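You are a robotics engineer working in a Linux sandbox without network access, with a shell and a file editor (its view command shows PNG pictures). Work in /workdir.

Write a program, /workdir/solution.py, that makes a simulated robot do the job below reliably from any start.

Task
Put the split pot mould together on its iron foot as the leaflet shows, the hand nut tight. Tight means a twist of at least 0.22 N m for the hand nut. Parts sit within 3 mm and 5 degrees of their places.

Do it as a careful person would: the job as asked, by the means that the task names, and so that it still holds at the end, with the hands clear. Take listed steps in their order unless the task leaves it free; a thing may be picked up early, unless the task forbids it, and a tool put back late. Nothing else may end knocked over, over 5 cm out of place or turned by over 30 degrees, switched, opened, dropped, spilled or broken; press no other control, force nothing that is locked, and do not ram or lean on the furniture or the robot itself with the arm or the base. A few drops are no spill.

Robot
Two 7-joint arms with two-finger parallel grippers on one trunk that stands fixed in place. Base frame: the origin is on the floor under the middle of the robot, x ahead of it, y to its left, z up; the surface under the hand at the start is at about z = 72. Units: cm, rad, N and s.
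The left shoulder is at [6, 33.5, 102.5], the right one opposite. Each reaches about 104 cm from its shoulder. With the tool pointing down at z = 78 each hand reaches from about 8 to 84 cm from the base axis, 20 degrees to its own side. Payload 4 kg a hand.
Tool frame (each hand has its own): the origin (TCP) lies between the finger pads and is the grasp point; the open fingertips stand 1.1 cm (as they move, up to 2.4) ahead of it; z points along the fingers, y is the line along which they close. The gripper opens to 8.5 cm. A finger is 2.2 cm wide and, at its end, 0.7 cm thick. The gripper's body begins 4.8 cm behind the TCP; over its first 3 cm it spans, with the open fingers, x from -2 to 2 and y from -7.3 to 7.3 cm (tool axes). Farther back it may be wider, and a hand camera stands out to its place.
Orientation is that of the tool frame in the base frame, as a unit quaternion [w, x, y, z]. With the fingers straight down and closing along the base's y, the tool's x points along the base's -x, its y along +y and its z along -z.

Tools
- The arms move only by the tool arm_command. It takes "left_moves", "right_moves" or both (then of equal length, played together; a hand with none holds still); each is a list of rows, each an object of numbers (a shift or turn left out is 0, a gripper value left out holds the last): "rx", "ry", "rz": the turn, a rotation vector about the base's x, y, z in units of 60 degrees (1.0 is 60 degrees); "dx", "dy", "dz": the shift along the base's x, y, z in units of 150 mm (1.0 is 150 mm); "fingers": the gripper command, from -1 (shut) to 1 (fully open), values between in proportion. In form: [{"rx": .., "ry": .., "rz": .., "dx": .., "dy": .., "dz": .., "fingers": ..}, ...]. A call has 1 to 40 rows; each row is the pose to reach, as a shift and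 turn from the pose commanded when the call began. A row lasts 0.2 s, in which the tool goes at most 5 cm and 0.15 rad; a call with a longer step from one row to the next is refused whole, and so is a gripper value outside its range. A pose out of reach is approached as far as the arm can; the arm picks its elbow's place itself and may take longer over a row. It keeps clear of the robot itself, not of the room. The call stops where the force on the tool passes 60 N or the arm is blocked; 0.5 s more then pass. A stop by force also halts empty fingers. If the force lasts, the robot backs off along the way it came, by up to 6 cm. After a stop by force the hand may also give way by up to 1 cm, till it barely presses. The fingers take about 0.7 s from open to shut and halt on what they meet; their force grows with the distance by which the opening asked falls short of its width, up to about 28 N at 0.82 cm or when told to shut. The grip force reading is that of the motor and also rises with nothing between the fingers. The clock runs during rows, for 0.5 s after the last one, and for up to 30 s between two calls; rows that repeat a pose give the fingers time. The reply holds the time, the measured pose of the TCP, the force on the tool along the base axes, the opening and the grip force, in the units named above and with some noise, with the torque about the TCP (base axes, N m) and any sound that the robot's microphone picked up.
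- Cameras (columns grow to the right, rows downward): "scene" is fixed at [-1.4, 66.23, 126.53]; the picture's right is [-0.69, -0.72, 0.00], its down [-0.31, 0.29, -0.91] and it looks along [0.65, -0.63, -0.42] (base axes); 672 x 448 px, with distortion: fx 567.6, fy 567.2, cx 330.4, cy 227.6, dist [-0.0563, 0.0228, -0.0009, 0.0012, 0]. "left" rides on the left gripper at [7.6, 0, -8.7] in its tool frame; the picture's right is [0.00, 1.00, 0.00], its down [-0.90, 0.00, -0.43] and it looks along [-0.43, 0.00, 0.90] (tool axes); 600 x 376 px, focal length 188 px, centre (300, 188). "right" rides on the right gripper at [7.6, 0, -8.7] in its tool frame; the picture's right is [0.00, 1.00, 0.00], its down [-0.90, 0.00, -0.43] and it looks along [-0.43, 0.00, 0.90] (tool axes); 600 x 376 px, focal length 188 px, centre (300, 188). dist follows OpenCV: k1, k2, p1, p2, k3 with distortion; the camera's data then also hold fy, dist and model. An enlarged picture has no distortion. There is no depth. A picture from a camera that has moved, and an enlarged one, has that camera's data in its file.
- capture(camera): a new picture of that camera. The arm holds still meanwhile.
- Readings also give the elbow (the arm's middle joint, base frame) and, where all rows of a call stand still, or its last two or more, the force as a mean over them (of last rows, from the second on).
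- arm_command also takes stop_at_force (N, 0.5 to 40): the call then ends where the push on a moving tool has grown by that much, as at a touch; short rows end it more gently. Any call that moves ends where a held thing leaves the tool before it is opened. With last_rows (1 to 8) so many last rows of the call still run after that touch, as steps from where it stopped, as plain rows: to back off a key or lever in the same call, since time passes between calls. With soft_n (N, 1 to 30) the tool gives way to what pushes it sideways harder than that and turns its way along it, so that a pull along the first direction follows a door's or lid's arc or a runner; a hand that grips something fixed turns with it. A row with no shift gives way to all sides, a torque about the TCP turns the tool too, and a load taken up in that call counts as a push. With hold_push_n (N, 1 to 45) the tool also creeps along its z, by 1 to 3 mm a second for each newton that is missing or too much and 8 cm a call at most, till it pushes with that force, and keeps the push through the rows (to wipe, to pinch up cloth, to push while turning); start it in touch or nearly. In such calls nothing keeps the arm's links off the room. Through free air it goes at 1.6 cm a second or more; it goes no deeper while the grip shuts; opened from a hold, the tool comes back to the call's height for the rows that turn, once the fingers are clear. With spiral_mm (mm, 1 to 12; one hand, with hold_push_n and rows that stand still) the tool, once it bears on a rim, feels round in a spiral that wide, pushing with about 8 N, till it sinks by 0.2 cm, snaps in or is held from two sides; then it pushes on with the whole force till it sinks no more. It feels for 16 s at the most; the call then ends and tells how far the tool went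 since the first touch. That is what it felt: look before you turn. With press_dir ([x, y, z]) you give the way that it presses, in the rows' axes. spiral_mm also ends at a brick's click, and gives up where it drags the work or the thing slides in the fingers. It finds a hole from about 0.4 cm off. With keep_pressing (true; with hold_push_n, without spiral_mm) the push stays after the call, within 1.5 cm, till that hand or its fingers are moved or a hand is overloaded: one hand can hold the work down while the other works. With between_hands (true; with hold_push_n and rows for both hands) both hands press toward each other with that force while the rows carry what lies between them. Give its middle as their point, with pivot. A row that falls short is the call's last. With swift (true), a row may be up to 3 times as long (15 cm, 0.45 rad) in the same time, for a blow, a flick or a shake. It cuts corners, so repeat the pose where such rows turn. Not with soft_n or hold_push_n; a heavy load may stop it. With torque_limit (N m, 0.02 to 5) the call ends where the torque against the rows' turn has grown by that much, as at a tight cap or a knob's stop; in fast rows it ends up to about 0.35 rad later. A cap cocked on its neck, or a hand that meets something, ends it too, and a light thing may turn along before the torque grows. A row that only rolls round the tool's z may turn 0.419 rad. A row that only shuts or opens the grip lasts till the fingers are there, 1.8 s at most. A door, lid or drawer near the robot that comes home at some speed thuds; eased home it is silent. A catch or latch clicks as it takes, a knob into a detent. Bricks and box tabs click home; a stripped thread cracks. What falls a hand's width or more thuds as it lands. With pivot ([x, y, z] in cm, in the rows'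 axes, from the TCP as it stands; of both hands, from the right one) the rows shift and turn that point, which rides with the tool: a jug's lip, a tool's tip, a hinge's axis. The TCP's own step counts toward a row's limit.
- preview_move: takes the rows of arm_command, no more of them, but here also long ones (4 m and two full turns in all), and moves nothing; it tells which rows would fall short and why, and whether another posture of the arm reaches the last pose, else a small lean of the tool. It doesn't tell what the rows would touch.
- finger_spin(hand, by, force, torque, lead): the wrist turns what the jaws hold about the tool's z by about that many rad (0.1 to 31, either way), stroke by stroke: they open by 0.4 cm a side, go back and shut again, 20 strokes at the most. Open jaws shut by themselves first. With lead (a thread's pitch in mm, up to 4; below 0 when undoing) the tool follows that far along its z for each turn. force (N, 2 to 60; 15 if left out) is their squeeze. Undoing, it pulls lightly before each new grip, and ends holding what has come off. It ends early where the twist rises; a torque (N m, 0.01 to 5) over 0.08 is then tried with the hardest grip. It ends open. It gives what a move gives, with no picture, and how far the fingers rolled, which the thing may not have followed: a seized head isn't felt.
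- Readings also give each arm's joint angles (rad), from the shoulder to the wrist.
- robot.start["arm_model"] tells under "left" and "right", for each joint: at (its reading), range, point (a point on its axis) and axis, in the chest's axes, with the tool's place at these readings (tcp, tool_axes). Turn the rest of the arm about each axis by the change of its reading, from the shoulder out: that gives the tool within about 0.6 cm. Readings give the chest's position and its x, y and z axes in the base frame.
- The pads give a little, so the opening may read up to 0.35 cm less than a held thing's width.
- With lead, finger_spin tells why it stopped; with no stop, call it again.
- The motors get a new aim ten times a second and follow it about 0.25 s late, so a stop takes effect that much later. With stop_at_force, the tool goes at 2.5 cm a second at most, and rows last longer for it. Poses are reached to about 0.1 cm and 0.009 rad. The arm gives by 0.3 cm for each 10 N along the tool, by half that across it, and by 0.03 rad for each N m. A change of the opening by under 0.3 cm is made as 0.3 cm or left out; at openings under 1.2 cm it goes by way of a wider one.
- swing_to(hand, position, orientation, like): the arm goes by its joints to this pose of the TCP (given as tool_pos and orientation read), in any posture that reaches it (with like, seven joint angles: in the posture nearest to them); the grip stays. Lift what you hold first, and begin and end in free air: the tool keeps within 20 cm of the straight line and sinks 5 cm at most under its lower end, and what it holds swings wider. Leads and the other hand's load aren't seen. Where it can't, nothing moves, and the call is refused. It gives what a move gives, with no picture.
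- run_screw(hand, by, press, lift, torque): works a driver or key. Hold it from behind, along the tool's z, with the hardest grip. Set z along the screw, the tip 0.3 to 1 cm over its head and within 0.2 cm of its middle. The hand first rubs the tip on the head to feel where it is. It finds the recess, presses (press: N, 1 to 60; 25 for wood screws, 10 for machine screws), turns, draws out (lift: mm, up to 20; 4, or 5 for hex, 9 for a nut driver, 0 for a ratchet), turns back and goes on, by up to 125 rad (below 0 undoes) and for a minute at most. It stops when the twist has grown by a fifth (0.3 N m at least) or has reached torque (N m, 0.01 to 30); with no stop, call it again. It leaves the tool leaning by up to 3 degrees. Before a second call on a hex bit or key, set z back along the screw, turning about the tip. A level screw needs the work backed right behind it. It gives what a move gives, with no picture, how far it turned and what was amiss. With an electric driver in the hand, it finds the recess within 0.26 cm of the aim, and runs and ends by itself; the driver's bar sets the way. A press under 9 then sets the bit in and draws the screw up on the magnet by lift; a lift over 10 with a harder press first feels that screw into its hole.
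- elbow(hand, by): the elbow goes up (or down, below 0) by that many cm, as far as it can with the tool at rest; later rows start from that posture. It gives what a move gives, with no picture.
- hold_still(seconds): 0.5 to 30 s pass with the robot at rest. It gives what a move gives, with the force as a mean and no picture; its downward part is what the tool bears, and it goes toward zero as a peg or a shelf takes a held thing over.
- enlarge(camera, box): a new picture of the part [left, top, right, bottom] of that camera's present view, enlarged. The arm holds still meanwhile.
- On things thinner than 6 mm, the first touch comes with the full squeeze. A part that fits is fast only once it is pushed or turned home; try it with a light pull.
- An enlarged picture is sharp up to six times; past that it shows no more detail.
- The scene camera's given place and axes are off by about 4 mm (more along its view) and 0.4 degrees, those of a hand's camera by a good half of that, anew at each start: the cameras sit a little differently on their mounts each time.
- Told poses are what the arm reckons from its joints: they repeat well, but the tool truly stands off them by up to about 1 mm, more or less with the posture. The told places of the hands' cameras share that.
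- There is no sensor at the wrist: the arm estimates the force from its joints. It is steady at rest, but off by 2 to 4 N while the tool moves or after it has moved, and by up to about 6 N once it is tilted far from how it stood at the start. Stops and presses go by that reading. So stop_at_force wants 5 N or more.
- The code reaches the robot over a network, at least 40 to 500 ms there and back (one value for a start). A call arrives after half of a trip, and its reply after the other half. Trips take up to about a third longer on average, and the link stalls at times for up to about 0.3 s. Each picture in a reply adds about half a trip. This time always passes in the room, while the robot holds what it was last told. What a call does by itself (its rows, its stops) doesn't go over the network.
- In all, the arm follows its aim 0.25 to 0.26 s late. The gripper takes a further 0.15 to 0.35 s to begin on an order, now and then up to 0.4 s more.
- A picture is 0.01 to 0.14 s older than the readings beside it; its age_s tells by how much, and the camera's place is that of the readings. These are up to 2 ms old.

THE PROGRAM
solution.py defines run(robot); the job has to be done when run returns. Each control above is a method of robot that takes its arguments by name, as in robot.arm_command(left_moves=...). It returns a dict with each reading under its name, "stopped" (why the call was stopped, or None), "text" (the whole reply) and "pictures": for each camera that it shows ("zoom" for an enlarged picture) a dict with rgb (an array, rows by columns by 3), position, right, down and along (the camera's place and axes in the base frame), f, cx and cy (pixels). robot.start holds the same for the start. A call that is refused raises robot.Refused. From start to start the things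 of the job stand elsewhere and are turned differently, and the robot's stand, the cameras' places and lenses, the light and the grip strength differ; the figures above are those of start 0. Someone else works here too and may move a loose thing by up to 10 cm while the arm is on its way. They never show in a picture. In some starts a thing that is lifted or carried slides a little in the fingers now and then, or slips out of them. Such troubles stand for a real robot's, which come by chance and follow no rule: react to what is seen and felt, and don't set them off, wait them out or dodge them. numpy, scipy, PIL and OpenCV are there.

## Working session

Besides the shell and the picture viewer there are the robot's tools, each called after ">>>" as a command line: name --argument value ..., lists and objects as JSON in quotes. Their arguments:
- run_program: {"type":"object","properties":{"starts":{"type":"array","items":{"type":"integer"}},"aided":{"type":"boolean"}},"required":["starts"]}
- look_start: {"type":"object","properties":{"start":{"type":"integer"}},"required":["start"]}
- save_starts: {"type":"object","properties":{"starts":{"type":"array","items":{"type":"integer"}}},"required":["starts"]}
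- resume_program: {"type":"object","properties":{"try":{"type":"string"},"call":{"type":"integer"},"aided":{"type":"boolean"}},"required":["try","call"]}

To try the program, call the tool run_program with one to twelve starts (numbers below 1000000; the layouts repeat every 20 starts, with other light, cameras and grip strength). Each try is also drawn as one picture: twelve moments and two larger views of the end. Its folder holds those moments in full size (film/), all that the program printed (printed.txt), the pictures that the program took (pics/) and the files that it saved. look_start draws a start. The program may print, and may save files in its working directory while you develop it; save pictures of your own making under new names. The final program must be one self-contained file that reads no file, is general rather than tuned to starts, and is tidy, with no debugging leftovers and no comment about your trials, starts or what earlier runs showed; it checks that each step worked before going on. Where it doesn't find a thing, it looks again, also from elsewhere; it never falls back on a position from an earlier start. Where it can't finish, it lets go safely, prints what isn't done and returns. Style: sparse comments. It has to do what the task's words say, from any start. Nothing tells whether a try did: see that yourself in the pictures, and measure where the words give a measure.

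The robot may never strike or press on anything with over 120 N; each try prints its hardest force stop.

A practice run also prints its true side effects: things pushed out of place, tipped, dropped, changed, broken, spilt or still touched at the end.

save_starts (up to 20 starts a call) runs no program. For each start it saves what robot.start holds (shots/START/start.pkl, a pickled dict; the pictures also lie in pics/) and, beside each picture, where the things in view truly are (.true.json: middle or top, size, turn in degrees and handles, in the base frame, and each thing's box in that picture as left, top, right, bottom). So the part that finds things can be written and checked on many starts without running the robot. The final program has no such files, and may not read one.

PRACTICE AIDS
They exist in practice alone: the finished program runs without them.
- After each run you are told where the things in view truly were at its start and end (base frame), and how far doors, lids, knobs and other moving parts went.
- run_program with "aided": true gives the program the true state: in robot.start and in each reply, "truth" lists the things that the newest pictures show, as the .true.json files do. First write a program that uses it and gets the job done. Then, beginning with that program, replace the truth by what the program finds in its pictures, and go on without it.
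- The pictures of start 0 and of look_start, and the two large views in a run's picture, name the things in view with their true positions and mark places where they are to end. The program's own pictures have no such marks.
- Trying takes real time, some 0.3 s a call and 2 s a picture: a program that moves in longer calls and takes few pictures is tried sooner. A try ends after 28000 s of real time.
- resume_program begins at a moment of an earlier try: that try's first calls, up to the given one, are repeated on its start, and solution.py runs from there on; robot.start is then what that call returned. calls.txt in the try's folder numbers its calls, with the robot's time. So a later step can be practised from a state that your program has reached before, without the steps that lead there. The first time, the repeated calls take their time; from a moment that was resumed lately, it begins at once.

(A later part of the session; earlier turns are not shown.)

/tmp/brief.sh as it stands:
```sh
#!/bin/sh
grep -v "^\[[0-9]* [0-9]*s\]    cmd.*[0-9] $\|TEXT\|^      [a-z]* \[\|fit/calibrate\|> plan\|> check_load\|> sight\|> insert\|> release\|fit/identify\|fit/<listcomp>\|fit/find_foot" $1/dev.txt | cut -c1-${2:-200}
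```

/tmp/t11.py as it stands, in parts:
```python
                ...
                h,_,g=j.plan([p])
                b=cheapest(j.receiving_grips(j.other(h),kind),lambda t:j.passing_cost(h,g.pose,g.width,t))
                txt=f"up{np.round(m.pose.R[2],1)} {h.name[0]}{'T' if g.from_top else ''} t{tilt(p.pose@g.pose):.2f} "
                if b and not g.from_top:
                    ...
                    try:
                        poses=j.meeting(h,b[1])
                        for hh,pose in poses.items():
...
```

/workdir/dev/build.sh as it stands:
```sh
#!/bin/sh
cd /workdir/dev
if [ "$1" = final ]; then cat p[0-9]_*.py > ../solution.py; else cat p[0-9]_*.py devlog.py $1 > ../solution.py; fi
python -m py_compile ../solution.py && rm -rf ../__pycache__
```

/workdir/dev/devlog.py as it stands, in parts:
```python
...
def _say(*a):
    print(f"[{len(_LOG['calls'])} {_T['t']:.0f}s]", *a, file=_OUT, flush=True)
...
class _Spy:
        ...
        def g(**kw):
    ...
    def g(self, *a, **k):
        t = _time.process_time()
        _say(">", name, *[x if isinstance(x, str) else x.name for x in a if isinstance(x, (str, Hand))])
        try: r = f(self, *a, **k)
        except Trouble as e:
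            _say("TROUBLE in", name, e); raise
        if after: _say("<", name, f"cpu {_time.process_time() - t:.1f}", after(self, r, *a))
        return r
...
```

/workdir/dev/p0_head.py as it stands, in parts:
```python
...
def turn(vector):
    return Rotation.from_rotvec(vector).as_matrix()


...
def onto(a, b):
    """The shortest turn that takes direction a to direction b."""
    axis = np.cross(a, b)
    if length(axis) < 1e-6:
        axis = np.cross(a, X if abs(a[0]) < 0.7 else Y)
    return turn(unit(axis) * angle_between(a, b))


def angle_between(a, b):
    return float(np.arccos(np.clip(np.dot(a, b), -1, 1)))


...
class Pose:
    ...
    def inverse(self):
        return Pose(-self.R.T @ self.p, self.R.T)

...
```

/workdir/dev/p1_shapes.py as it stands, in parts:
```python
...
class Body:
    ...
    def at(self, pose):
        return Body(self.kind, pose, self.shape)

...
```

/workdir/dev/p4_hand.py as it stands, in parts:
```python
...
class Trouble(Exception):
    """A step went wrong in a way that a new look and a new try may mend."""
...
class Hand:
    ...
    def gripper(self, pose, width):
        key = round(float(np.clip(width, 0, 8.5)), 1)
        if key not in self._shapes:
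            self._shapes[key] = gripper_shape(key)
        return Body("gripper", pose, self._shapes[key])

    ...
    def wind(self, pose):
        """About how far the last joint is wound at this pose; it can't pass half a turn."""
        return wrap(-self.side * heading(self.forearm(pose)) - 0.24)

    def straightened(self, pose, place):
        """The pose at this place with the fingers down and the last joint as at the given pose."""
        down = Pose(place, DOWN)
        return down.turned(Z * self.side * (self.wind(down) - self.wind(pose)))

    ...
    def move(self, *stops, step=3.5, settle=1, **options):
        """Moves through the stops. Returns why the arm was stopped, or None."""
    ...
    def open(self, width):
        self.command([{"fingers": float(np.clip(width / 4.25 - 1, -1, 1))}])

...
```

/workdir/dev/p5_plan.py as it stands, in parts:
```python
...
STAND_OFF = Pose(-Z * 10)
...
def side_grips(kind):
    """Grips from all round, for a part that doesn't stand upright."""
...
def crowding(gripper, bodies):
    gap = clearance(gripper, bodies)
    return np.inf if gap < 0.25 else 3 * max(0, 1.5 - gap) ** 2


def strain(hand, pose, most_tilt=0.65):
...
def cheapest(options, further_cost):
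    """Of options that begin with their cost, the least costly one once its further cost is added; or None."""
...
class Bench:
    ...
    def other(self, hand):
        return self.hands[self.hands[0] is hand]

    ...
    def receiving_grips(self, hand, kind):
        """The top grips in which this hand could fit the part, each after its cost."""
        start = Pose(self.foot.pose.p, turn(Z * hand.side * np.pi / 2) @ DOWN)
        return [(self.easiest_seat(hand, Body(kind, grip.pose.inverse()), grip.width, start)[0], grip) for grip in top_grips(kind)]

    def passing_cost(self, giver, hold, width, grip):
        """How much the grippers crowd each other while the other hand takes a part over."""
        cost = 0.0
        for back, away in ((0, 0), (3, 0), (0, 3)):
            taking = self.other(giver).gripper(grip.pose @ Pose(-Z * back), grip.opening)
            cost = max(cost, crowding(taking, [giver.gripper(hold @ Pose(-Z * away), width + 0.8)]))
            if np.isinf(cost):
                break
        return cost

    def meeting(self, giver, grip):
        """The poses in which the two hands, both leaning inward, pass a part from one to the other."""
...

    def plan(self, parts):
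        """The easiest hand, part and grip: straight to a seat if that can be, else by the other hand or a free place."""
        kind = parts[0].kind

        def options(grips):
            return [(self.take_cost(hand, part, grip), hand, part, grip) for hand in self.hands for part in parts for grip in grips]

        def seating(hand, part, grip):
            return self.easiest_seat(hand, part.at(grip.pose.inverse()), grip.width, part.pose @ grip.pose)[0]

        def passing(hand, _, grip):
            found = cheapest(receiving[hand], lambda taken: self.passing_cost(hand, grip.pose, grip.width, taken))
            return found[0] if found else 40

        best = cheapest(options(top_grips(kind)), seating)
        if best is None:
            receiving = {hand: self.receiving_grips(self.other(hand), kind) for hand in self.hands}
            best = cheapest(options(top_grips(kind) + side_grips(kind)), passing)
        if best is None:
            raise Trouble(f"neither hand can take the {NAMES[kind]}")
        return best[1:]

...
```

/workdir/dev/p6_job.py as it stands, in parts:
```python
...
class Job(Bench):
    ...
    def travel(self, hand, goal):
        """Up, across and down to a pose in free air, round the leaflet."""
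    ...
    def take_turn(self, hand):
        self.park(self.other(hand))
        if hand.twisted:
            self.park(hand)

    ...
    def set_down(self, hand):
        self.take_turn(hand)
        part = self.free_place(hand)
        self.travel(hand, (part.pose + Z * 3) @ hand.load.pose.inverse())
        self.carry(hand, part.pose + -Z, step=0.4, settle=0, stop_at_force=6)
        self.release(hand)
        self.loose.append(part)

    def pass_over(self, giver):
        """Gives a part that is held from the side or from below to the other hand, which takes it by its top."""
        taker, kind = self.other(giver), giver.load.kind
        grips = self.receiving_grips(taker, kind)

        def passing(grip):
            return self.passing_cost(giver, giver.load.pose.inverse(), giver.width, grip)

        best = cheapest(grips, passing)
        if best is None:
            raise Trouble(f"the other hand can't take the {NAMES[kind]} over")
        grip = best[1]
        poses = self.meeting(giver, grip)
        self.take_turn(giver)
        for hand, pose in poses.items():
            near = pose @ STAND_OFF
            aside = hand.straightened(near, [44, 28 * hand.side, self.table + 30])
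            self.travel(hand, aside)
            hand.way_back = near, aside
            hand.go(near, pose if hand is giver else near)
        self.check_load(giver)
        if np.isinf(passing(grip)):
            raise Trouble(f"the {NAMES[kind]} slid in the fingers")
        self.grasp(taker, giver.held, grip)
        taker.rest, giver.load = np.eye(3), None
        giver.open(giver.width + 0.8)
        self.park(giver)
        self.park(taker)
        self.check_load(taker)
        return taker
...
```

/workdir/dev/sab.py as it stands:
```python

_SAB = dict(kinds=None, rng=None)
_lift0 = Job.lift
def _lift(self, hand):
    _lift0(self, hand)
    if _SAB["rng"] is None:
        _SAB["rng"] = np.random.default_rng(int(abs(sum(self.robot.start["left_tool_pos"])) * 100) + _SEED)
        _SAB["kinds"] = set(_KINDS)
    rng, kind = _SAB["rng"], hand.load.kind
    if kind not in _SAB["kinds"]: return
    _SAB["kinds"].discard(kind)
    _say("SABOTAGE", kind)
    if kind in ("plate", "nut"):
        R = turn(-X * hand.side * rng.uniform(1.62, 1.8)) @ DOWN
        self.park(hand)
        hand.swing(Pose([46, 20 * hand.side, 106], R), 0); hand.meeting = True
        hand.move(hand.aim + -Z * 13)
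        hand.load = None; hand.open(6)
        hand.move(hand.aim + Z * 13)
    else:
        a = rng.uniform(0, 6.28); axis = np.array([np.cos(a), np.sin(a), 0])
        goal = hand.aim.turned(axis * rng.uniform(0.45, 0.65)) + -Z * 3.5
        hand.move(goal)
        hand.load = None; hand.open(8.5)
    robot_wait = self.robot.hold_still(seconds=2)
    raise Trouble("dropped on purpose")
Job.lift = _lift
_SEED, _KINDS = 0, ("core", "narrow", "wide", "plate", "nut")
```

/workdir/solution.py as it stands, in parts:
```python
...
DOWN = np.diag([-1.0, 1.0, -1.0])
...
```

```bash
cd /workdir/dev && python - <<'E'
def sub(f, a, b):
    s=open(f).read()
    assert s.count(a)==1, (f, a, s.count(a))
    open(f,'w').write(s.replace(a,b))
a=open('p5_plan.py').read()
i=a.index('    def passing_cost('); j=a.index('    def plan(')
a=a[:i]+'''    def meeting(self, giver, load, grip):
        """The cost of the best poses in which the two hands, both leaning inward, pass the load over, and those poses."""
        taker, hold = self.other(giver), load.pose.inverse()
        half = angle_between(hold.R[:, 2], grip.pose.R[:, 2]) / 2
        aims = [[0, -hand.side * np.sin(half), -np.cos(half)] for hand in (giver, taker)]
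        R = Rotation.align_vectors([*aims, Z], [hold.R[:, 2], grip.pose.R[:, 2], X], [1, 1, 0.01])[0].as_matrix()
        options = []
        for pitch, spin in product(np.arange(-6, 6) * np.pi / 6 if half > 1.3 else (0, -0.25, 0.25), (0, -0.3, 0.3)):
            turned = turn(Z * spin) @ turn(Y * pitch) @ R
            part = Pose([44, 0, self.table + 28] - turned @ load.shape.middle, turned)
            poses = {giver: part @ hold, taker: part @ grip.pose}
            cost = sum(max(strain(hand, pose @ back, 1.7) for back in (Pose(), STAND_OFF)) for hand, pose in poses.items())
            options.append((cost - 8 * half + abs(spin), poses))
        return min(options, key=first)

    def passing_cost(self, giver, load, width, grip):
        """How much the grippers crowd each other, and the arms strain, while the other hand takes the load over."""
        cost = 0.0
        for back, away in ((0, 0), (3, 0), (0, 3)):
            taking = self.other(giver).gripper(grip.pose @ Pose(-Z * back), grip.opening)
            cost = max(cost, crowding(taking, [giver.gripper(load.pose.inverse() @ Pose(-Z * away), width + 0.8)]))
            if np.isinf(cost):
                return cost
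        return cost + self.meeting(giver, load, grip)[0]

'''+a[j:]
open('p5_plan.py','w').write(a)
sub('p5_plan.py','''        def passing(hand, _, grip):
            found = cheapest(receiving[hand], lambda taken: self.passing_cost(hand, grip.pose, grip.width, taken))
''','''        def passing(hand, part, grip):
            found = cheapest(receiving[hand], partial(self.passing_cost, hand, part.at(grip.pose.inverse()), grip.width))
''')
sub('p6_job.py','''        grips = self.receiving_grips(taker, kind)

        def passing(grip):
            return self.passing_cost(giver, giver.load.pose.inverse(), giver.width, grip)

        best = cheapest(grips, passing)
''','''        best = cheapest(self.receiving_grips(taker, kind), partial(self.passing_cost, giver, giver.load, giver.width))
''')
sub('p6_job.py','''        poses = self.meeting(giver, grip)
        self.take_turn(giver)
        for hand, pose in poses.items():
''','''        self.take_turn(giver)
        for hand, pose in self.meeting(giver, giver.load, grip)[1].items():
''')
sub('p6_job.py','if np.isinf(passing(grip)):','if np.isinf(self.passing_cost(giver, giver.load, giver.width, grip)):')
s=open('/tmp/t11.py').read()
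s=s.replace("j.passing_cost(h,g.pose,g.width,t)","j.passing_cost(h,p.at(g.pose.inverse()),g.width,t)").replace("j.meeting(h,b[1])","j.meeting(h,h.load,b[1])[1]").replace('txt=f"up','txt=f"{time.time()-t0:.0f}s up')
open('/tmp/t11.py','w').write(s)
open('sab.py','w').write('''
_SAB = dict(kinds=None, rng=None)
_lift0 = Job.lift
def _lift(self, hand):
    _lift0(self, hand)
    if _SAB["rng"] is None:
        _SAB["rng"] = np.random.default_rng(int(abs(sum(self.robot.start["left_tool_pos"])) * 100) + _SEED)
        _SAB["kinds"] = set(_KINDS)
    rng, kind = _SAB["rng"], hand.load.kind
    if kind not in _SAB["kinds"]: return
    _SAB["kinds"].discard(kind)
    _say("SABOTAGE", kind)
    if kind in ("plate", "nut"):
        home = hand.aim.p.copy()
        options = []
        for k in range(12):
            R = turn(-X * hand.side * _TILT[kind]) @ turn(Z * k * np.pi / 6) @ DOWN
            p = Pose([np.clip(home[0], 40, 52), 20 * hand.side, _DROP[kind]], R)
            options.append((abs(hand.wind(p)) * 0.1 - R[2, 0], p))
        p = min(options, key=first)[1]
        aside = hand.straightened(p, [44, 28 * hand.side, 102])
        self.travel(hand, aside)
        hand.way_back = p + Z * 12, aside
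        hand.move(p + Z * 12, p)
        hand.load = None; hand.open(6)
    else:
        a = rng.uniform(0, 6.28); axis = np.array([np.cos(a), np.sin(a), 0])
        goal = hand.aim.turned(axis * rng.uniform(0.45, 0.65)) + -Z * 3.5
        hand.move(goal)
        hand.load = None; hand.open(8.5)
    robot_wait = self.robot.hold_still(seconds=2)
    raise Trouble("dropped on purpose")
Job.lift = _lift
_TILT, _DROP = dict(plate=1.72, nut=1.6), dict(plate=88, nut=88)
_SEED, _KINDS = 0, ("core", "plate", "nut")
''')
E
python /tmp/t11.py | sed 's/ b[0-9.]* s[0-9]*//g; s/ fp[0-9.]*//g'
```

```text
0 | core | 1s up[1. 0. 0.] r t0.00 [0.8 w-1.6..-1.5][0.8 w-0.0..0.1] | 1s up[ 0.9  0.5 -0. ] r t0.00 [0.8 w1.6..1.7][0.8 w-1.1..-0.9] | 0s up[ 0.9 -0.5 -0. ] r t0.26 [0.8 w1.4..1.6][0.8 w1.0..1.1] | 1s up[0.8 0.3 0.5] r t0.65 [0.8 w-1.7..-1.5][0.8 w-0.0..0.1]
0 | narrow | 1s up[1. 0. 0.] l t0.00 [0.8 w1.6..1.7][0.8 w1.6..1.7] | up[-1.  0.  0.] NONE [66.  6. 74.] | 1s up[0. 1. 0.] l t0.26 [0.7 w-1.7..-1.6][0.7 w-0.2..-0.1] | 0s up[-0.9 -0.1  0.5] l t0.07 [0.7 w-1.7..-1.6][0.6 w-1.8..-1.7]
0 | wide | 1s up[1. 0. 0.] r t0.00 [0.8 w0.2..0.4][0.8 w-0.0..0.1] | 0s up[-1.  0.  0.] r t0.00 [0.8 w0.2..0.4][0.8 w-0.0..0.1] | 0s up[-0.8 -0.4  0.5] l t0.56 [0.8 w-0.0..0.1][0.8 w-0.3..-0.2]
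0 | plate | 2s up[ 0.  0. -1.] l t0.00 [1.6 w-0.4..0.1][1.6 w1.1..1.6] | 1s up[ 0.6  0.  -0.8] l t0.09 [1.2 w-1.2..-0.8][1.2 w0.4..0.7]
0 | nut | 2s up[ 0.  0. -1.] l t0.00 [1.6 w-0.7..-0.2][1.6 w-2.3..-1.8] | 0s up[1.  0.3 0. ] l t0.00 [0.8 w-1.6..-1.5][0.8 w-0.0..0.1] | 0s up[ 0.6  0.  -0.8] l t0.20 [1.2 w-1.2..-0.9][1.2 w0.4..0.7]
4 | core | 1s up[1. 0. 0.] r t0.00 [0.8 w-1.6..-1.5][0.8 w-0.0..0.1] | 1s up[ 0.9  0.5 -0. ] r t0.00 [0.8 w-1.6..-1.4][0.8 w0.5..0.6] | 0s up[ 0.9 -0.5 -0. ] r t0.00 NOPASS | 0s up[0.6 0.  0.8] lT t0.45 
4 | narrow | 1s up[1. 0. 0.] r t0.00 [0.8 w1.6..1.7][0.8 w1.6..1.7] | 0s up[-1.  0.  0.] r t0.00 [0.8 w-1.5..-1.4][0.8 w-1.6..-1.5] | 0s up[0. 1. 0.] r t0.00 [0.8 w1.6..1.7][0.8 w-0.0..0.1] | 0s up[-0.2  1.   0.2] r t0.27 [0.8 w-1.6..-1.4][0.8 w-0.0..0.1]
4 | wide | 1s up[1. 0. 0.] r t0.00 [0.8 w-0.3..-0.1][0.8 w-0.0..0.1] | 0s up[-1.  0.  0.] l t0.26 [0.8 w-0.0..0.1][0.8 w0.3..0.4] | 0s up[ 0.3 -0.1  0.9] lT t0.35 
4 | plate | 3s up[ 0.  0. -1.] l t0.00 [1.6 w1.1..1.6][1.6 w-0.4..0.1] | 1s up[ 0.6  0.  -0.8] l t0.09 [1.2 w-1.2..-0.8][1.2 w0.4..0.7]
4 | nut | 1s up[ 0.  0. -1.] l t0.00 [1.6 w-0.2..0.3][1.6 w1.4..1.9] | 0s up[1.  0.3 0. ] l t0.00 [0.8 w-1.6..-1.5][0.8 w-0.0..0.1] | 0s up[ 1.   0.  -0.2] l t0.27 [0.9 w-1.4..-1.3][0.9 w0.1..0.3]
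9 | core | 1s up[1. 0. 0.] r t0.00 [0.8 w1.6..1.8][0.8 w-1.6..-1.5] | 1s up[ 0.9  0.5 -0. ] r t0.00 [0.8 w1.6..1.8][0.8 w-1.1..-0.9] | 0s up[ 0.9 -0.5 -0. ] r t0.00 [0.8 w-1.5..-1.4][0.8 w1.0..1.1] | 0s up[0.7 0.6 0.2] r t0.24 [0.8 w1.6..1.8][0.8 w-1.1..-0.9]
9 | narrow | 1s up[1. 0. 0.] r t0.00 [0.8 w1.6..1.8][0.8 w-1.6..-1.5] | 0s up[-1.  0.  0.] r t0.00 [0.8 w1.6..1.8][0.8 w1.5..1.7] | 0s up[0. 1. 0.] r t0.00 [0.8 w-1.6..-1.5][0.8 w-0.0..0.1] | 0s up[0.9 0.  0.5] r t0.00 [0.6 w-1.7..-1.6][0.7 w1.4..1.4]
9 | wide | 1s up[1. 0. 0.] l t0.00 [0.8 w0.2..0.4][0.8 w-0.0..0.1] | 0s up[-1.  0.  0.] l t0.00 [0.8 w-0.3..-0.1][0.8 w-0.0..0.1] | 0s up[0.3 0.  0.9] lT t0.35 
9 | plate | 3s up[ 0.  0. -1.] l t0.00 [1.6 w1.1..1.6][1.6 w-0.4..0.1] | 1s up[ 0.3  0.  -0.9] r t0.08 [1.4 w-1.0..-0.6][1.4 w0.6..1.0]
9 | nut | 1s up[ 0.  0. -1.] l t0.00 [1.6 w-0.7..-0.2][1.6 w-2.2..-1.8] | 0s up[1.  0.3 0. ] l t0.00 [0.8 w-1.6..-1.5][0.8 w-0.0..0.1] | 0s up[0.6 0.  0.8] l t0.20 NOPASS
13 | core | 1s up[1. 0. 0.] r t0.00 [0.8 w-1.6..-1.5][0.8 w-0.0..0.1] | 1s up[ 0.9  0.5 -0. ] r t0.00 [0.8 w1.6..1.7][0.8 w-1.1..-0.9] | 0s up[ 0.9 -0.5 -0. ] r t0.00 [0.8 w-1.5..-1.4][0.8 w-0.6..-0.4] | 0s up[0.2 0.3 0.9] rT t0.35 
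13 | narrow | 1s up[1. 0. 0.] r t0.00 [0.8 w1.6..1.7][0.8 w-1.6..-1.5] | 0s up[-1.  0.  0.] r t0.00 NOPASS | 1s up[0. 1. 0.] r t0.00 [0.8 w1.6..1.7][0.8 w-0.0..0.1] | 0s up[0.6 0.  0.8] lT t0.45 
13 | wide | 1s up[1. 0. 0.] l t0.00 [0.8 w0.2..0.4][0.8 w-0.0..0.1] | 0s up[-1.  0.  0.] l t0.00 [0.8 w0.2..0.4][0.8 w-0.0..0.1] | 0s up[0.8 0.3 0.5] l t0.54 [0.8 w-0.0..0.1][0.8 w-0.3..-0.2]
13 | plate | 2s up[ 0.  0. -1.] l t0.00 [1.6 w1.1..1.6][1.6 w-0.4..0.1] | 0s up[0.6 0.  0.8] rT t0.45 
13 | nut | 2s up[ 0.  0. -1.] l t0.00 [1.6 w1.4..1.9][1.6 w-0.2..0.3] | 0s up[1.  0.3 0. ] l t0.00 [0.8 w1.5..1.7][0.8 w-0.0..0.1] | 0s up[0.3 0.  0.9] lT t0.35 
```

```bash
cd /workdir/dev && cat > sab.py <<'E'

_SAB = dict(kinds=None, rng=None)
_lift0 = Job.lift
def _lift(self, hand):
    _lift0(self, hand)
    if _SAB["rng"] is None:
        _SAB["rng"] = np.random.default_rng(int(abs(sum(self.robot.start["left_tool_pos"])) * 100) + _SEED)
        _SAB["kinds"] = set(_KINDS)
    rng, kind = _SAB["rng"], hand.load.kind
    if kind not in _SAB["kinds"]: return
    _SAB["kinds"].discard(kind)
    _say("SABOTAGE", kind)
    if kind in ("plate", "nut"):
        if not all(h.calibrated for h in self.hands): return
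        level = 0.0 if kind == "nut" and self.robot.start["left_tool_pos"][2] > _SPLIT else 1.0
        self.receiving_grips = lambda h, k: [(0.0, g) for g in side_grips(k) if abs(g.pose.R[2, 2] - level) < 0.01]
        try: taker = self.pass_over(hand)
        finally: del self.receiving_grips
        taker.rest = onto(taker.load.pose.R.T @ -Z, Z)
        self.set_down(taker)
        self.loose.pop()
    else:
        a = rng.uniform(0, 6.28); axis = np.array([np.cos(a), np.sin(a), 0])
        goal = hand.aim.turned(axis * rng.uniform(0.45, 0.65)) + -Z * 3.5
        hand.move(goal)
        hand.load = None; hand.open(8.5)
    robot_wait = self.robot.hold_still(seconds=2)
    raise Trouble("dropped on purpose")
Job.lift = _lift
_SEED, _KINDS, _SPLIT = 0, ("core", "plate", "nut"), 0
E
python - <<'E'
import pickle
for s in (4,9,0,1,13): print(s,pickle.load(open(f'/workdir/shots/{s}/start.pkl','rb'))['left_tool_pos'])
E
```

```text
4 [41.91, 18.99, 110.81]
9 [44.35, 12.23, 112.12]
0 [41.21, 20.53, 111.78]
1 [43.49, 14.89, 109.77]
13 [40.75, 21.33, 108.82]
```

```bash
cd /workdir/dev && sed -i 's/"nut"), 0$/"nut"), 111/' sab.py && tail -1 sab.py && ./build.sh sab.py
```

```text
_SEED, _KINDS, _SPLIT = 0, ("core", "plate", "nut"), 111
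```

>>> run_program --starts '[4,0]' --aided true

```text
start 4: the program ran to its end; ended at 709 s after 218 calls; force stops 0; side effects: none; picture: runs/017_start4/film.png
truly, at the start (base frame, cm): iron mould foot middle [45.5, -2.5, 77.8], turned -12.0 degrees; dovetailed core middle [32.4, -6.7, 75.5], turned 30.0 degrees; wide mould cheek middle [49.0, 15.8, 75.5], turned 112.0 degrees; wide mould cheek middle [35.4, 36.4, 75.5], turned -42.0 degrees; narrow mould cheek middle [33.5, -15.1, 75.5], turned 8.0 degrees; narrow mould cheek middle [34.0, 1.0, 75.5], turned -33.0 degrees; clamp plate middle [35.2, 14.6, 72.8], turned 106.0 degrees; hand nut middle [58.6, 26.4, 72.8], turned -72.0 degrees; trigger of the sprayer middle [61.2, -35.1, 89.1], turned to -0.0 degrees (shut 0.0, open 20.0); spray head of the water sprayer middle [60.8, -37.3, 83.1], turned -100.0 degrees; water sprayer middle [60.5, -39.0, 79.8], turned -100.0 degrees; small bristle brush middle [62.0, -25.0, 73.7], turned 105.0 degrees; blank plywood tag middle [43.0, 39.0, 72.1], turned -90.0 degrees; leaflet middle [75.3, 21.0, 85.3], turned -89.0 degrees
truly, at the end (base frame, cm): iron mould foot middle [45.5, -2.5, 77.8], turned -12.0 degrees; dovetailed core middle [13.8, -12.4, 7.0], turned 156.0 degrees; wide mould cheek middle [49.0, 15.8, 75.5], turned 112.0 degrees; wide mould cheek middle [35.4, 36.4, 75.5], turned -42.0 degrees; narrow mould cheek middle [33.5, -15.1, 75.5], turned 8.0 degrees; narrow mould cheek middle [34.2, 1.4, 75.5], turned -30.0 degrees; clamp plate middle [35.2, 14.6, 72.8], turned 106.0 degrees; hand nut middle [58.6, 26.4, 72.8], turned -72.0 degrees; spray head of the water sprayer middle [60.8, -37.3, 83.1], turned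 -100.0 degrees; trigger of the sprayer middle [61.2, -35.1, 89.1], turned to -0.0 degrees (shut 0.0, open 20.0); rubber stamp middle [39.0, 54.0, 75.9], turned 90.0 degrees; water sprayer middle [60.5, -39.0, 79.8], turned -100.0 degrees; blank plywood tag middle [43.0, 39.0, 72.1], turned -90.0 degrees; ink pad middle [42.9, 67.0, 72.8], turned -90.0 degrees; small bristle brush middle [62.0, -25.0, 73.7], turned 105.0 degrees
truly, parts that move: trigger of the sprayer turns from 0 (shut) to 20 (open) degrees: -0 at the start, -0 to -0 on the way, -0 at the end
Not fitted: core, narrow cheek, narrow cheek, wide cheek, wide cheek, clamp plate, hand nut (the fingers met something beside the core).

start 0: the program ran to its end; ended at 1333 s after 428 calls; force stops 0; side effects: pm wide1 on the floor; pm wide1 was dropped, not set down; picture: runs/017_start0/film.png
truly, at the start (base frame, cm): iron mould foot middle [45.7, 2.6, 77.8], turned 6.0 degrees; dovetailed core middle [59.7, -8.6, 75.5], turned -58.0 degrees; wide mould cheek middle [67.4, -3.5, 75.5], turned -5.0 degrees; wide mould cheek middle [58.6, 4.4, 75.5], turned 174.0 degrees; narrow mould cheek middle [66.5, 6.9, 75.5], turned -104.0 degrees; narrow mould cheek middle [52.6, -20.2, 75.5], turned -167.0 degrees; clamp plate middle [62.4, 16.2, 72.8], turned -11.0 degrees; hand nut middle [47.6, 23.3, 72.8], turned 43.0 degrees; trigger of the sprayer middle [71.2, -40.1, 89.1], turned to -0.0 degrees (shut 0.0, open 20.0); spray head of the water sprayer middle [70.8, -42.3, 83.1], turned -100.0 degrees; blank plywood tag middle [53.0, 34.0, 72.1], turned -90.0 degrees
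truly, at the end (base frame, cm): iron mould foot middle [45.7, 2.6, 77.8], turned 6.0 degrees; dovetailed core middle [45.7, 2.6, 77.1], turned -81.0 degrees; wide mould cheek middle [46.2, -0.8, 77.1], turned -81.0 degrees; wide mould cheek middle [23.9, 18.6, 1.6], turned -170.0 degrees; narrow mould cheek middle [49.1, 3.3, 77.1], turned 11.0 degrees; narrow mould cheek middle [42.2, 2.1, 77.1], turned -172.0 degrees; clamp plate middle [62.4, 16.2, 72.8], turned -11.0 degrees; hand nut middle [47.6, 23.3, 72.8], turned 43.0 degrees; spray head of the water sprayer middle [70.8, -42.3, 83.1], turned -100.0 degrees; rubber stamp middle [49.0, 49.0, 75.9], turned 90.0 degrees; trigger of the sprayer middle [71.2, -40.1, 89.1], turned to -0.0 degrees (shut 0.0, open 20.0); blank plywood tag middle [53.0, 34.0, 72.1], turned -90.0 degrees; ink pad middle [53.0, 62.0, 72.8], turned -90.0 degrees; water sprayer middle [70.5, -44.0, 79.8], turned -100.0 degrees
truly, parts that move: trigger of the sprayer turns from 0 (shut) to 20 (open) degrees: -0 at the start, -0 to -0 on the way, -0 at the end
Not fitted: wide cheek, clamp plate, hand nut (the wide cheek isn't where it was seen).
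```

```bash
cd /workdir; /tmp/brief.sh runs/017_start0 190 | grep -v "sighting\|search\|genexpr" | head -150
```

```text
[0 0s] > survey
[11 23s] < survey cpu 11.9 leaflet [74.77 17.78 72.  ] yaw 3.4 lean 0.0
[11 23s] > add core
[11 23s] < plan cpu 0.2 right core [59.92 -8.81 72.  ] yaw 31.0 lean 0.0 top True centre [0.  0.  4.4] z [ 0.  0. -1.] y [-0. -1.  0.] tilt 0.00 wind -0.13 slack 13.7
[11 23s] > calibrate right
[23 58s] < calibrate cpu 0.9 mount [0.113, -0.079, -0.254] [1.5, -1.8, 0.8] table 71.94
[23 58s] < plan cpu 0.0 right core [59.92 -8.81 71.94] yaw 31.0 lean 0.0 top True centre [0.  0.  4.4] z [ 0.  0. -1.] y [-0. -1.  0.] tilt 0.00 wind -0.13 slack 13.7
[25 63s] fit/measure/pick v[10] core [59.74 -8.63 71.94] yaw 31.7 lean 0.1 support 0.93 | true [59.7, -8.6] z[72.0, 79.0] yaw -58.0 tilt 0
[25 63s] > grasp right
[31 74s]    cmd10 r  [59.72 -8.59 91.39] F [ 0.4 -1.1  1.4] M [0.31 0.01 0.07] w 3.72 j7 0.148 STOP stopped in row 5 (right hand): the held thing left the tool; the commanded pose is now the
[31 74s] TROUBLE in add the core slipped out of the fingers
[31 74s] > survey
[41 98s] > inspect
[49 126s] < inspect cpu 2.9 suspect core [59.76 -8.68 71.94] yaw 31.4 lean 0.0 -> core [59.76 -8.57 72.06] yaw 31.6 lean 0.2 up [-0.  0.  1.] | true [59.7, -8.6] z[72.0, 79.0] yaw -58.0 tilt
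[49 126s] < survey cpu 14.8 leaflet [74.77 17.78 72.  ] yaw 3.4 lean 0.0
[49 126s] > add core
[49 126s] < plan cpu 0.0 right core [59.76 -8.57 72.06] yaw 31.6 lean 0.2 top True centre [0.  0.  4.4] z [ 0.  0. -1.] y [-0. -1.  0.] tilt 0.00 wind -0.12 slack 13.6
[51 133s] fit/measure/pick v[19] core [59.74 -8.6  71.95] yaw 31.6 lean 0.1 support 0.93 | true [59.7, -8.6] z[72.0, 79.0] yaw -58.0 tilt 0
[51 133s] > grasp right
[54 139s]    cmd9 r {'stop_at_force': 8} [59.84 -8.54 80.11] F [ 2.  -0.7  1.7] M [ 0.2   0.11 -0.11] w 6.28 j7 0.236 STOP stopped in row 7 (right hand): the force on the tool changed by as 
[54 139s] TROUBLE in grasp the fingers met something beside the core
[54 139s] TROUBLE in add the fingers met something beside the core
[54 139s] > survey
[64 164s] > inspect
[72 193s] < inspect cpu 3.2 suspect core [54.49 -4.83 71.94] yaw 32.2 lean 0.0 -> core [54.44 -4.77 72.03] yaw 33.2 lean 0.2 up [-0.  0.  1.] | true [54.4, -4.8] z[72.0, 79.0] yaw -57.0 tilt
[72 193s] < survey cpu 16.0 leaflet [74.77 17.78 72.  ] yaw 3.4 lean 0.0
[72 193s] > add core
[72 193s] < plan cpu 0.0 right core [54.44 -4.77 72.03] yaw 33.2 lean 0.2 top True centre [0.  0.  4.4] z [ 0.  0. -1.] y [-0. -1.  0.] tilt 0.00 wind -0.20 slack 16.6
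[74 201s] fit/measure/pick v[28] core [54.44 -4.78 71.96] yaw 33.2 lean 0.0 support 0.93 | true [54.4, -4.8] z[72.0, 79.0] yaw -57.0 tilt 0
[74 201s] > grasp right
[81 213s] fit/check_load/g v[29] core [54.4  -4.85 84.82] yaw 33.2 lean 0.3 support 0.90 | true [54.5, -4.8] z[84.8, 91.8] yaw -57.0 tilt 0
[81 213s] < check_load cpu 0.1 load [-0.009, -0.009, 6.691] axis [0.011, 0.003, -1.0] x [1.0, -0.008, 0.011]
[81 213s] SABOTAGE core
[83 216s]    cmd1 r  [54.36 -4.86 87.98] F [ 0.1 -1.2  0.8] M [ 0.18 -0.06 -0.17] w 8.52 j7 0.115  heard=thud
[84 219s] TROUBLE in add dropped on purpose
[84 219s] > survey
[94 244s] > inspect
[102 275s] < inspect cpu 16.1 suspect core [51.21 -6.6  74.34] yaw 57.6 lean 90.0 -> core [50.79 -6.08 74.15] yaw -75.3 lean 66.9 up [0.87 0.3  0.39] | true [48.1, -4.3] z[71.3, 79.7] yaw -7
[102 275s] < survey cpu 31.1 leaflet [74.77 17.78 72.  ] yaw 3.4 lean 0.0
[102 275s] > add core
[102 275s] < plan cpu 0.8 right core [50.79 -6.08 74.15] yaw -75.3 lean 66.9 top False centre [0.  0.  1.5] z [-0.97 -0.   -0.26] y [ 0. -1.  0.] tilt 0.35 wind -0.64 slack 19.9
[103 298s] > calibrate left
[115 323s] < calibrate cpu 0.8 mount [0.244, 0.036, 0.046] [1.0, -1.1, 1.1] table 72.00
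[115 323s] < plan cpu 0.5 right core [50.79 -6.08 74.22] yaw -75.3 lean 66.9 top False centre [0.  0.  1.5] z [-0.97 -0.   -0.26] y [ 0. -1.  0.] tilt 0.35 wind -0.65 slack 19.9
[118 336s] fit/measure/pick v[44] core [50.76 -6.1  74.13] yaw -75.2 lean 66.7 support 0.93 | true [48.1, -4.3] z[71.3, 79.7] yaw -75.0 tilt 67
[118 336s] > grasp right
[125 349s] fit/check_load/g v[45] core [50.67 -6.08 86.88] yaw -75.0 lean 66.8 support 0.87 | true [48.0, -4.3] z[84.1, 92.4] yaw -75.0 tilt 67
[125 349s] < check_load cpu 0.1 load [1.437, -0.007, 1.674] axis [-0.963, 0.001, -0.271] x [0.271, -0.004, -0.963]
[125 349s] > pass_over right
[130 362s] fit/check_load/g v[46] core [43.93 -2.18 97.27] yaw -89.8 lean 37.3 support 0.89 | true [43.9, -0.1] z[95.7, 104.3] yaw -89.0 tilt 38
[130 362s] < check_load cpu 0.1 load [1.429, -0.018, 1.677] axis [-0.96, -0.001, -0.28] x [0.28, 0.003, -0.96]
[130 362s] > grasp left
[141 389s] fit/check_load/g v[47] core [44.05 46.03 99.4 ] yaw -104.9 lean 0.2 support 0.93 | true [44.0, 46.0] z[99.3, 106.4] yaw -105.0 tilt 0
[141 389s] < check_load cpu 0.1 load [-0.123, -0.024, 6.588] axis [0.002, -0.001, -1.0] x [1.0, -0.004, 0.002]
[143 394s] fit/measure/sight v[48] foot [45.85  2.59 72.03] yaw -174.5 lean 0.2 support 0.97 | true [45.7, 2.6] z[72.0, 83.6] yaw 6.0 tilt 0
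[143 394s] < sight cpu 0.1 seat [45.831, 2.606, 73.604] -84.50
[145 396s] fit/check_load/g v[49] core [45.82  2.48 84.43] yaw -84.0 lean 0.3 support 0.94 | true [45.7, 2.5] z[84.4, 91.4] yaw -84.0 tilt 0
[145 396s] < check_load cpu 0.1 load [-0.116, -0.012, 6.565] axis [0.002, -0.002, -1.0] x [1.0, -0.006, 0.002]
[146 406s]    cmd40 l {'stop_at_force': 7} [45.77  2.52 80.21] F [-1.1  1.7  1.4] M [-0.36 -0.24  0.19] w 4.8 j7 0.503 STOP stopped in row 40 (left hand): the force on the tool changed by as
[146 406s] < insert cpu 0.1 True left 0.04
[149 409s] fit/confirm/add v[50] core [45.84  2.57 73.63] yaw -84.1 lean 0.1 support 0.94 | true [45.7, 2.6] z[73.6, 80.6] yaw -84.0 tilt 0
[149 409s] > add narrow
[149 409s] < plan cpu 0.3 right narrow [ 52.78 -20.22  72.  ] yaw -167.5 lean 0.0 top True centre [-0.1  0.   4.4] z [ 0.  0. -1.] y [0. 1. 0.] tilt 0.00 wind -0.30 slack 24.2
[152 419s] fit/measure/pick v[51] narrow [ 52.58 -20.16  71.91] yaw -166.8 lean 0.1 support 0.97 | true [52.6, -20.2] z[72.0, 79.0] yaw -167.0 tilt 0
[152 419s] > grasp right
[159 431s] fit/check_load/g v[52] narrow [ 52.48 -20.2   84.8 ] yaw -165.9 lean 0.1 support 0.96 | true [52.6, -20.1] z[84.9, 91.9] yaw -167.0 tilt 0
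[159 431s] < check_load cpu 0.1 load [-0.077, 0.03, 6.863] axis [0.006, -0.001, -1.0] x [-1.0, 0.023, -0.006]
[161 435s] fit/measure/sight v[53] foot [45.79  2.63 71.94] yaw -173.9 lean 0.3 support 0.90 | true [45.7, 2.6] z[72.0, 83.6] yaw 6.0 tilt 0
[162 435s] fit/measure/sight v[54] core [45.76  2.6  73.69] yaw -84.0 lean 0.2 support 0.83 | true [45.7, 2.6] z[73.6, 80.6] yaw -84.0 tilt 0
[162 435s] < sight cpu 0.6 seat [42.328, 2.238, 73.604] -174.03
[164 438s] fit/check_load/g v[55] narrow [42.13  2.19 84.54] yaw -174.6 lean 1.0 support 0.91 | true [42.1, 2.2] z[84.5, 91.5] yaw -176.0 tilt 0
[164 438s] < check_load cpu 0.1 load [0.048, 0.03, 6.774] axis [-0.005, -0.003, -1.0] x [-1.0, 0.023, 0.005]
[165 447s]    cmd40 r {'stop_at_force': 7} [42.15  2.22 80.41] F [ 0.5 -1.2  3. ] M [ 0.25 -0.01 -0.01] w 3.6 j7 -0.164 STOP stopped in row 40 (right hand): the force on the tool changed by 
[165 447s] < insert cpu 0.1 True left 0.03
[168 450s] fit/confirm/add v[56] narrow [42.14  2.24 73.63] yaw -175.4 lean 0.7 support 0.93 | true [42.2, 2.2] z[73.6, 80.6] yaw -175.0 tilt 0
[168 450s] > add narrow
[168 450s] < plan cpu 0.1 left narrow [66.65  6.76 72.  ] yaw -105.8 lean 0.0 top True centre [-0.1  0.   4.4] z [ 0.  0. -1.] y [-0. -1.  0.] tilt 0.00 wind 1.19 slack 6.9
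[171 461s] fit/measure/pick v[57] narrow [66.59  6.99 71.96] yaw -104.2 lean 0.1 support 0.97 | true [66.5, 6.9] z[72.0, 79.0] yaw -104.0 tilt 0
[171 461s] > grasp left
[178 473s] fit/check_load/g v[58] narrow [66.66  6.93 84.82] yaw -104.2 lean 0.2 support 0.96 | true [66.5, 6.9] z[84.8, 91.8] yaw -104.0 tilt 0
[178 473s] < check_load cpu 0.1 load [-0.038, -0.024, 6.717] axis [0.011, -0.0, -1.0] x [1.0, 0.005, 0.011]
[180 478s] fit/measure/sight v[59] foot [45.87  2.58 72.01] yaw -173.9 lean 0.3 support 0.88 | true [45.7, 2.6] z[72.0, 83.6] yaw 6.0 tilt 0
[181 478s] fit/measure/sight v[60] core [45.82  2.56 73.74] yaw -83.6 lean 0.1 support 0.86 | true [45.7, 2.6] z[73.6, 80.6] yaw -84.0 tilt 0
[181 478s] < sight cpu 0.7 seat [49.212, 2.947, 73.604] 6.43
[183 481s] fit/check_load/g v[61] narrow [49.3   2.91 83.96] yaw 6.7 lean 2.5 support 0.96 | true [49.4, 2.9] z[83.9, 91.1] yaw 7.0 tilt 3
[183 481s] < check_load cpu 0.1 load [-0.328, -0.001, 7.12] axis [0.065, -0.005, -0.998] x [0.998, -0.001, 0.065]
[184 489s]    cmd38 l {'stop_at_force': 7} [49.51  2.86 81.92] F [ 0.4  1.2 -0.1] M [-0.23 -0.08 -0.14] w 3.6 j7 -0.77 STOP stopped in row 35 (left hand): the force on the tool changed by as
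[185 507s]    cmd2 l {'spiral_mm': 4, 'hold_push_n': 10, 'press_dir': [0, 0, -1]} [49.52  2.53 80.59] F [ 3.7 -3.4  6.9] M [-0.17 -0.02 -0.08] w 3.6 j7 -0.78  the left tool went since the fi
[185 507s] < insert cpu 0.1 True left -0.14
[188 511s] fit/confirm/add v[62] narrow [49.05  2.73 73.81] yaw 2.5 lean 0.4 support 0.34 | true [49.7, 2.6] z[73.6, 80.6] yaw 7.0 tilt 0
[188 511s] TROUBLE in add the narrow cheek isn't seen on its seat
[188 511s] > survey
[198 535s] > inspect
[207 559s] < inspect cpu 2.9 suspect narrow [49.77  2.59 73.6 ] yaw 5.1 lean 0.0 -> narrow [49.86  2.67 73.68] yaw 7.0 lean 0.5 up [0.   0.01 1.  ] | true [49.7, 2.6] z[73.6, 80.6] yaw 7.0 t
[207 559s] < survey cpu 4.2 leaflet [74.77 17.78 72.  ] yaw 3.4 lean 0.0
[207 559s] > add narrow
[207 559s] < plan cpu 0.0 left narrow [49.86  2.67 73.68] yaw 7.0 lean 0.5 top True centre [-0.1  0.   4.4] z [ 0.  0. -1.] y [-0. -1.  0.] tilt 0.01 wind -0.99 slack 19.2
[209 565s] fit/measure/pick v[71] narrow [49.84  2.61 73.64] yaw 6.9 lean 0.1 support 0.96 | true [49.7, 2.6] z[73.6, 80.6] yaw 7.0 tilt 0
[209 565s] > grasp left
[216 577s] fit/check_load/g v[72] narrow [49.82  2.64 84.83] yaw 6.7 lean 0.6 support 0.85 | true [49.7, 2.6] z[84.7, 91.7] yaw 7.0 tilt 0
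[216 577s] < check_load cpu 0.1 load [0.132, 0.068, 6.605] axis [0.007, -0.012, -1.0] x [1.0, 0.008, 0.006]
[218 580s] fit/measure/sight v[73] foot [45.86  2.58 72.02] yaw -170.2 lean 0.3 support 0.84 | true [45.7, 2.6] z[72.0, 83.6] yaw 6.0 tilt 0
[219 580s] fit/measure/sight v[74] core [45.83  2.61 73.75] yaw -80.0 lean 0.0 support 0.87 | true [45.7, 2.6] z[73.6, 80.6] yaw -80.0 tilt 0
[219 580s] < sight cpu 0.2 seat [49.199, 3.198, 73.604] 10.02
[221 583s] fit/check_load/g v[75] narrow [49.47  3.29 84.34] yaw 10.0 lean 0.5 support 0.82 | true [49.3, 3.3] z[84.2, 91.2] yaw 10.0 tilt 0
[221 583s] < check_load cpu 0.1 load [0.143, 0.072, 6.6] axis [0.005, -0.012, -1.0] x [1.0, 0.008, 0.005]
[222 592s]    cmd40 l {'stop_at_force': 7} [49.05  3.18 80.38] F [1.1 0.  1.5] M [-0.05  0.12 -0.06] w 3.6 j7 -0.731 STOP stopped in row 40 (left hand): the force on the tool changed by as m
[222 592s] < insert cpu 0.1 True left 0.18
[225 596s] fit/confirm/add v[76] narrow [49.18  3.25 73.67] yaw 10.5 lean 0.2 support 0.97 | true [49.1, 3.3] z[73.6, 80.6] yaw 10.0 tilt 0
[225 596s] > add wide
[225 596s] < plan cpu 0.9 left wide [58.75  4.23 72.  ] yaw 173.7 lean 0.0 top True centre [-0.03 -1.9   5.4 ] z [ 0.  0. -1.] y [1. 0. 0.] tilt 0.00 wind 0.96 slack 13.3
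[227 602s] fit/measure/pick v[77] wide [58.7   4.44 72.07] yaw 173.5 lean 0.1 support 0.98 | true [58.6, 4.4] z[72.0, 79.0] yaw 174.0 tilt 0
[227 602s] > grasp left
[234 613s] fit/check_load/g v[78] wide [58.64  4.42 84.87] yaw 174.2 lean 0.1 support 0.95 | true [58.5, 4.4] z[84.8, 91.8] yaw 174.0 tilt 0
[234 613s] < check_load cpu 0.1 load [1.973, 0.059, 7.696] axis [-0.005, -0.009, -1.0] x [0.011, 1.0, -0.009]
[236 618s] fit/measure/sight v[79] foot [45.86  2.58 72.03] yaw -169.5 lean 0.3 support 0.82 | true [45.7, 2.6] z[72.0, 83.6] yaw 6.0 tilt 0
[237 618s] fit/measure/sight v[80] core [45.88  2.58 73.71] yaw -79.9 lean 0.3 support 0.87 | true [45.7, 2.6] z[73.6, 80.6] yaw -80.0 tilt 0
[237 618s] < sight cpu 0.2 seat [46.45, -0.779, 73.604] -79.86
[239 621s] fit/check_load/g v[81] wide [46.13 -0.89 84.53] yaw -80.0 lean 5.6 support 0.50 | true [46.5, -0.9] z[84.0, 91.5] yaw -73.0 tilt 3
[240 621s] fit/check_load/g v[82] wide [46.11 -0.9  84.54] yaw -80.4 lean 5.7 support 0.49 | true [46.5, -0.8] z[84.0, 91.5] yaw -73.0 tilt 3
[240 621s] TROUBLE in check_load the wide cheek doesn't sit in the fingers as it should
[240 621s] TROUBLE in insert the wide cheek doesn't sit in the fingers as it should
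[240 621s] TROUBLE in add the wide cheek doesn't sit in the fingers as it should
[240 621s] > survey
[246 636s]    cmd17 l  [ 52.97  24.21 104.79] F [0.7 0.  0.5] M [-0.09 -0.02 -0.21] w 0.0 j7 2.295 STOP stopped in row 7 (left hand): the held thing left the tool; the commanded pose is now 
[246 636s] TROUBLE in survey the wide cheek slipped out of the fingers
[246 636s] > survey
[247 639s]    cmd10 l  [ 46.03  28.   103.96] F [-0.3 -1.2  0.8] M [ 0.18 -0.1  -0.04] w 0.0 j7 2.824  heard=thud
[255 655s] > inspect
[263 680s] < inspect cpu 34.1 suspect wide [ 81.24 -13.74  73.58] yaw -109.3 lean 90.0 -> wide [ 75.81 -12.68  71.93] yaw -9.9 lean 1.2 up [0.02 0.   1.  ] | true [67.4, -3.5] z[72.0, 79.0] 
[263 680s] < survey cpu 43.8 leaflet [74.77 17.78 72.  ] yaw 3.4 lean 0.0
[263 680s] > add wide
[263 680s] < plan cpu 0.0 right wide [67.63 -3.68 72.  ] yaw -4.2 lean 0.0 top True centre [-0.03 -1.9   5.4 ] z [ 0.  0. -1.] y [1. 0. 0.] tilt 0.00 wind 0.83 slack 5.4
[265 717s] fit/measure/pick v[93] wide [67.48 -3.48 72.05] yaw -4.6 lean 0.3 support 0.96 | true [67.4, -3.5] z[72.0, 79.0] yaw -5.0 tilt 0
[265 717s] > grasp right
[272 728s] fit/check_load/g v[94] wide [67.41 -3.52 84.88] yaw -3.7 lean 0.2 support 0.95 | true [67.4, -3.5] z[84.8, 91.9] yaw -4.0 tilt 0
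[272 728s] < check_load cpu 0.1 load [1.854, -0.013, 7.77] axis [0.009, 0.007, -1.0] x [0.014, 1.0, 0.007]
[274 732s] fit/measure/sight v[95] foot [45.78  2.64 71.95] yaw -169.6 lean 0.4 support 0.83 | true [45.7, 2.6] z[72.0, 83.6] yaw 6.0 tilt 0
[275 732s] fit/measure/sight v[96] core [45.79  2.66 73.66] yaw -79.8 lean 0.3 support 0.92 | true [45.7, 2.6] z[73.6, 80.6] yaw -80.0 tilt 0
[275 732s] < sight cpu 0.2 seat [46.366, -0.722, 73.605] -79.80
[277 735s] fit/check_load/g v[97] wide [46.55 -1.08 84.48] yaw -80.3 lean 0.7 support 0.84 | true [46.5, -1.0] z[84.4, 91.4] yaw -80.0 tilt 0
[277 735s] < check_load cpu 0.1 load [1.856, 0.04, 7.7] axis [0.009, -0.002, -1.0] x [0.012, 1.0, -0.002]
[278 744s]    cmd35 r {'stop_at_force': 7} [44.46 -1.07 82.99] F [ 0.3 -1.3  2.1] M [ 0.23  0.19 -0.07] w 3.08 j7 -0.106 STOP stopped in row 35 (right hand): the force on the tool changed by
[278 744s] < insert cpu 0.1 True left 1.72
[281 747s] fit/confirm/add v[98] wide [46.3  -0.73 73.81] yaw -81.1 lean 0.2 support 0.85 | true [46.2, -0.8] z[73.6, 80.6] yaw -81.0 tilt 0
[281 747s] > add wide
[281 747s] < plan cpu 0.0 right wide [ 75.81 -12.68  71.93] yaw -9.9 lean 1.2 top True centre [-0.03 -1.9   5.67] z [ 0.    0.25 -0.97] y [-1.  0.  0.] tilt 0.25 wind -2.05 slack 5.0
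[283 752s] fit/measure/pick v[99] wide [ 75.4  -14.06  71.97] yaw 161.9 lean 1.9 support 0.58 | true [46.2, -0.8] z[73.6, 80.6] yaw -81.0 tilt 0
[283 752s] < plan cpu 0.0 right wide [ 75.46 -14.03  71.93] yaw 161.9 lean 1.2 top True centre [-0.03  1.9   5.67] z [-0.   -0.25 -0.97] y [-1.  0.  0.] tilt 0.25 wind 0.96 slack 5.2
[286 761s] fit/measure/pick v[100] wide [ 76.26 -12.94  71.84] yaw -10.0 lean 1.3 support 0.66 | true [46.2, -0.8] z[73.6, 80.6] yaw -81.0 tilt 0
```

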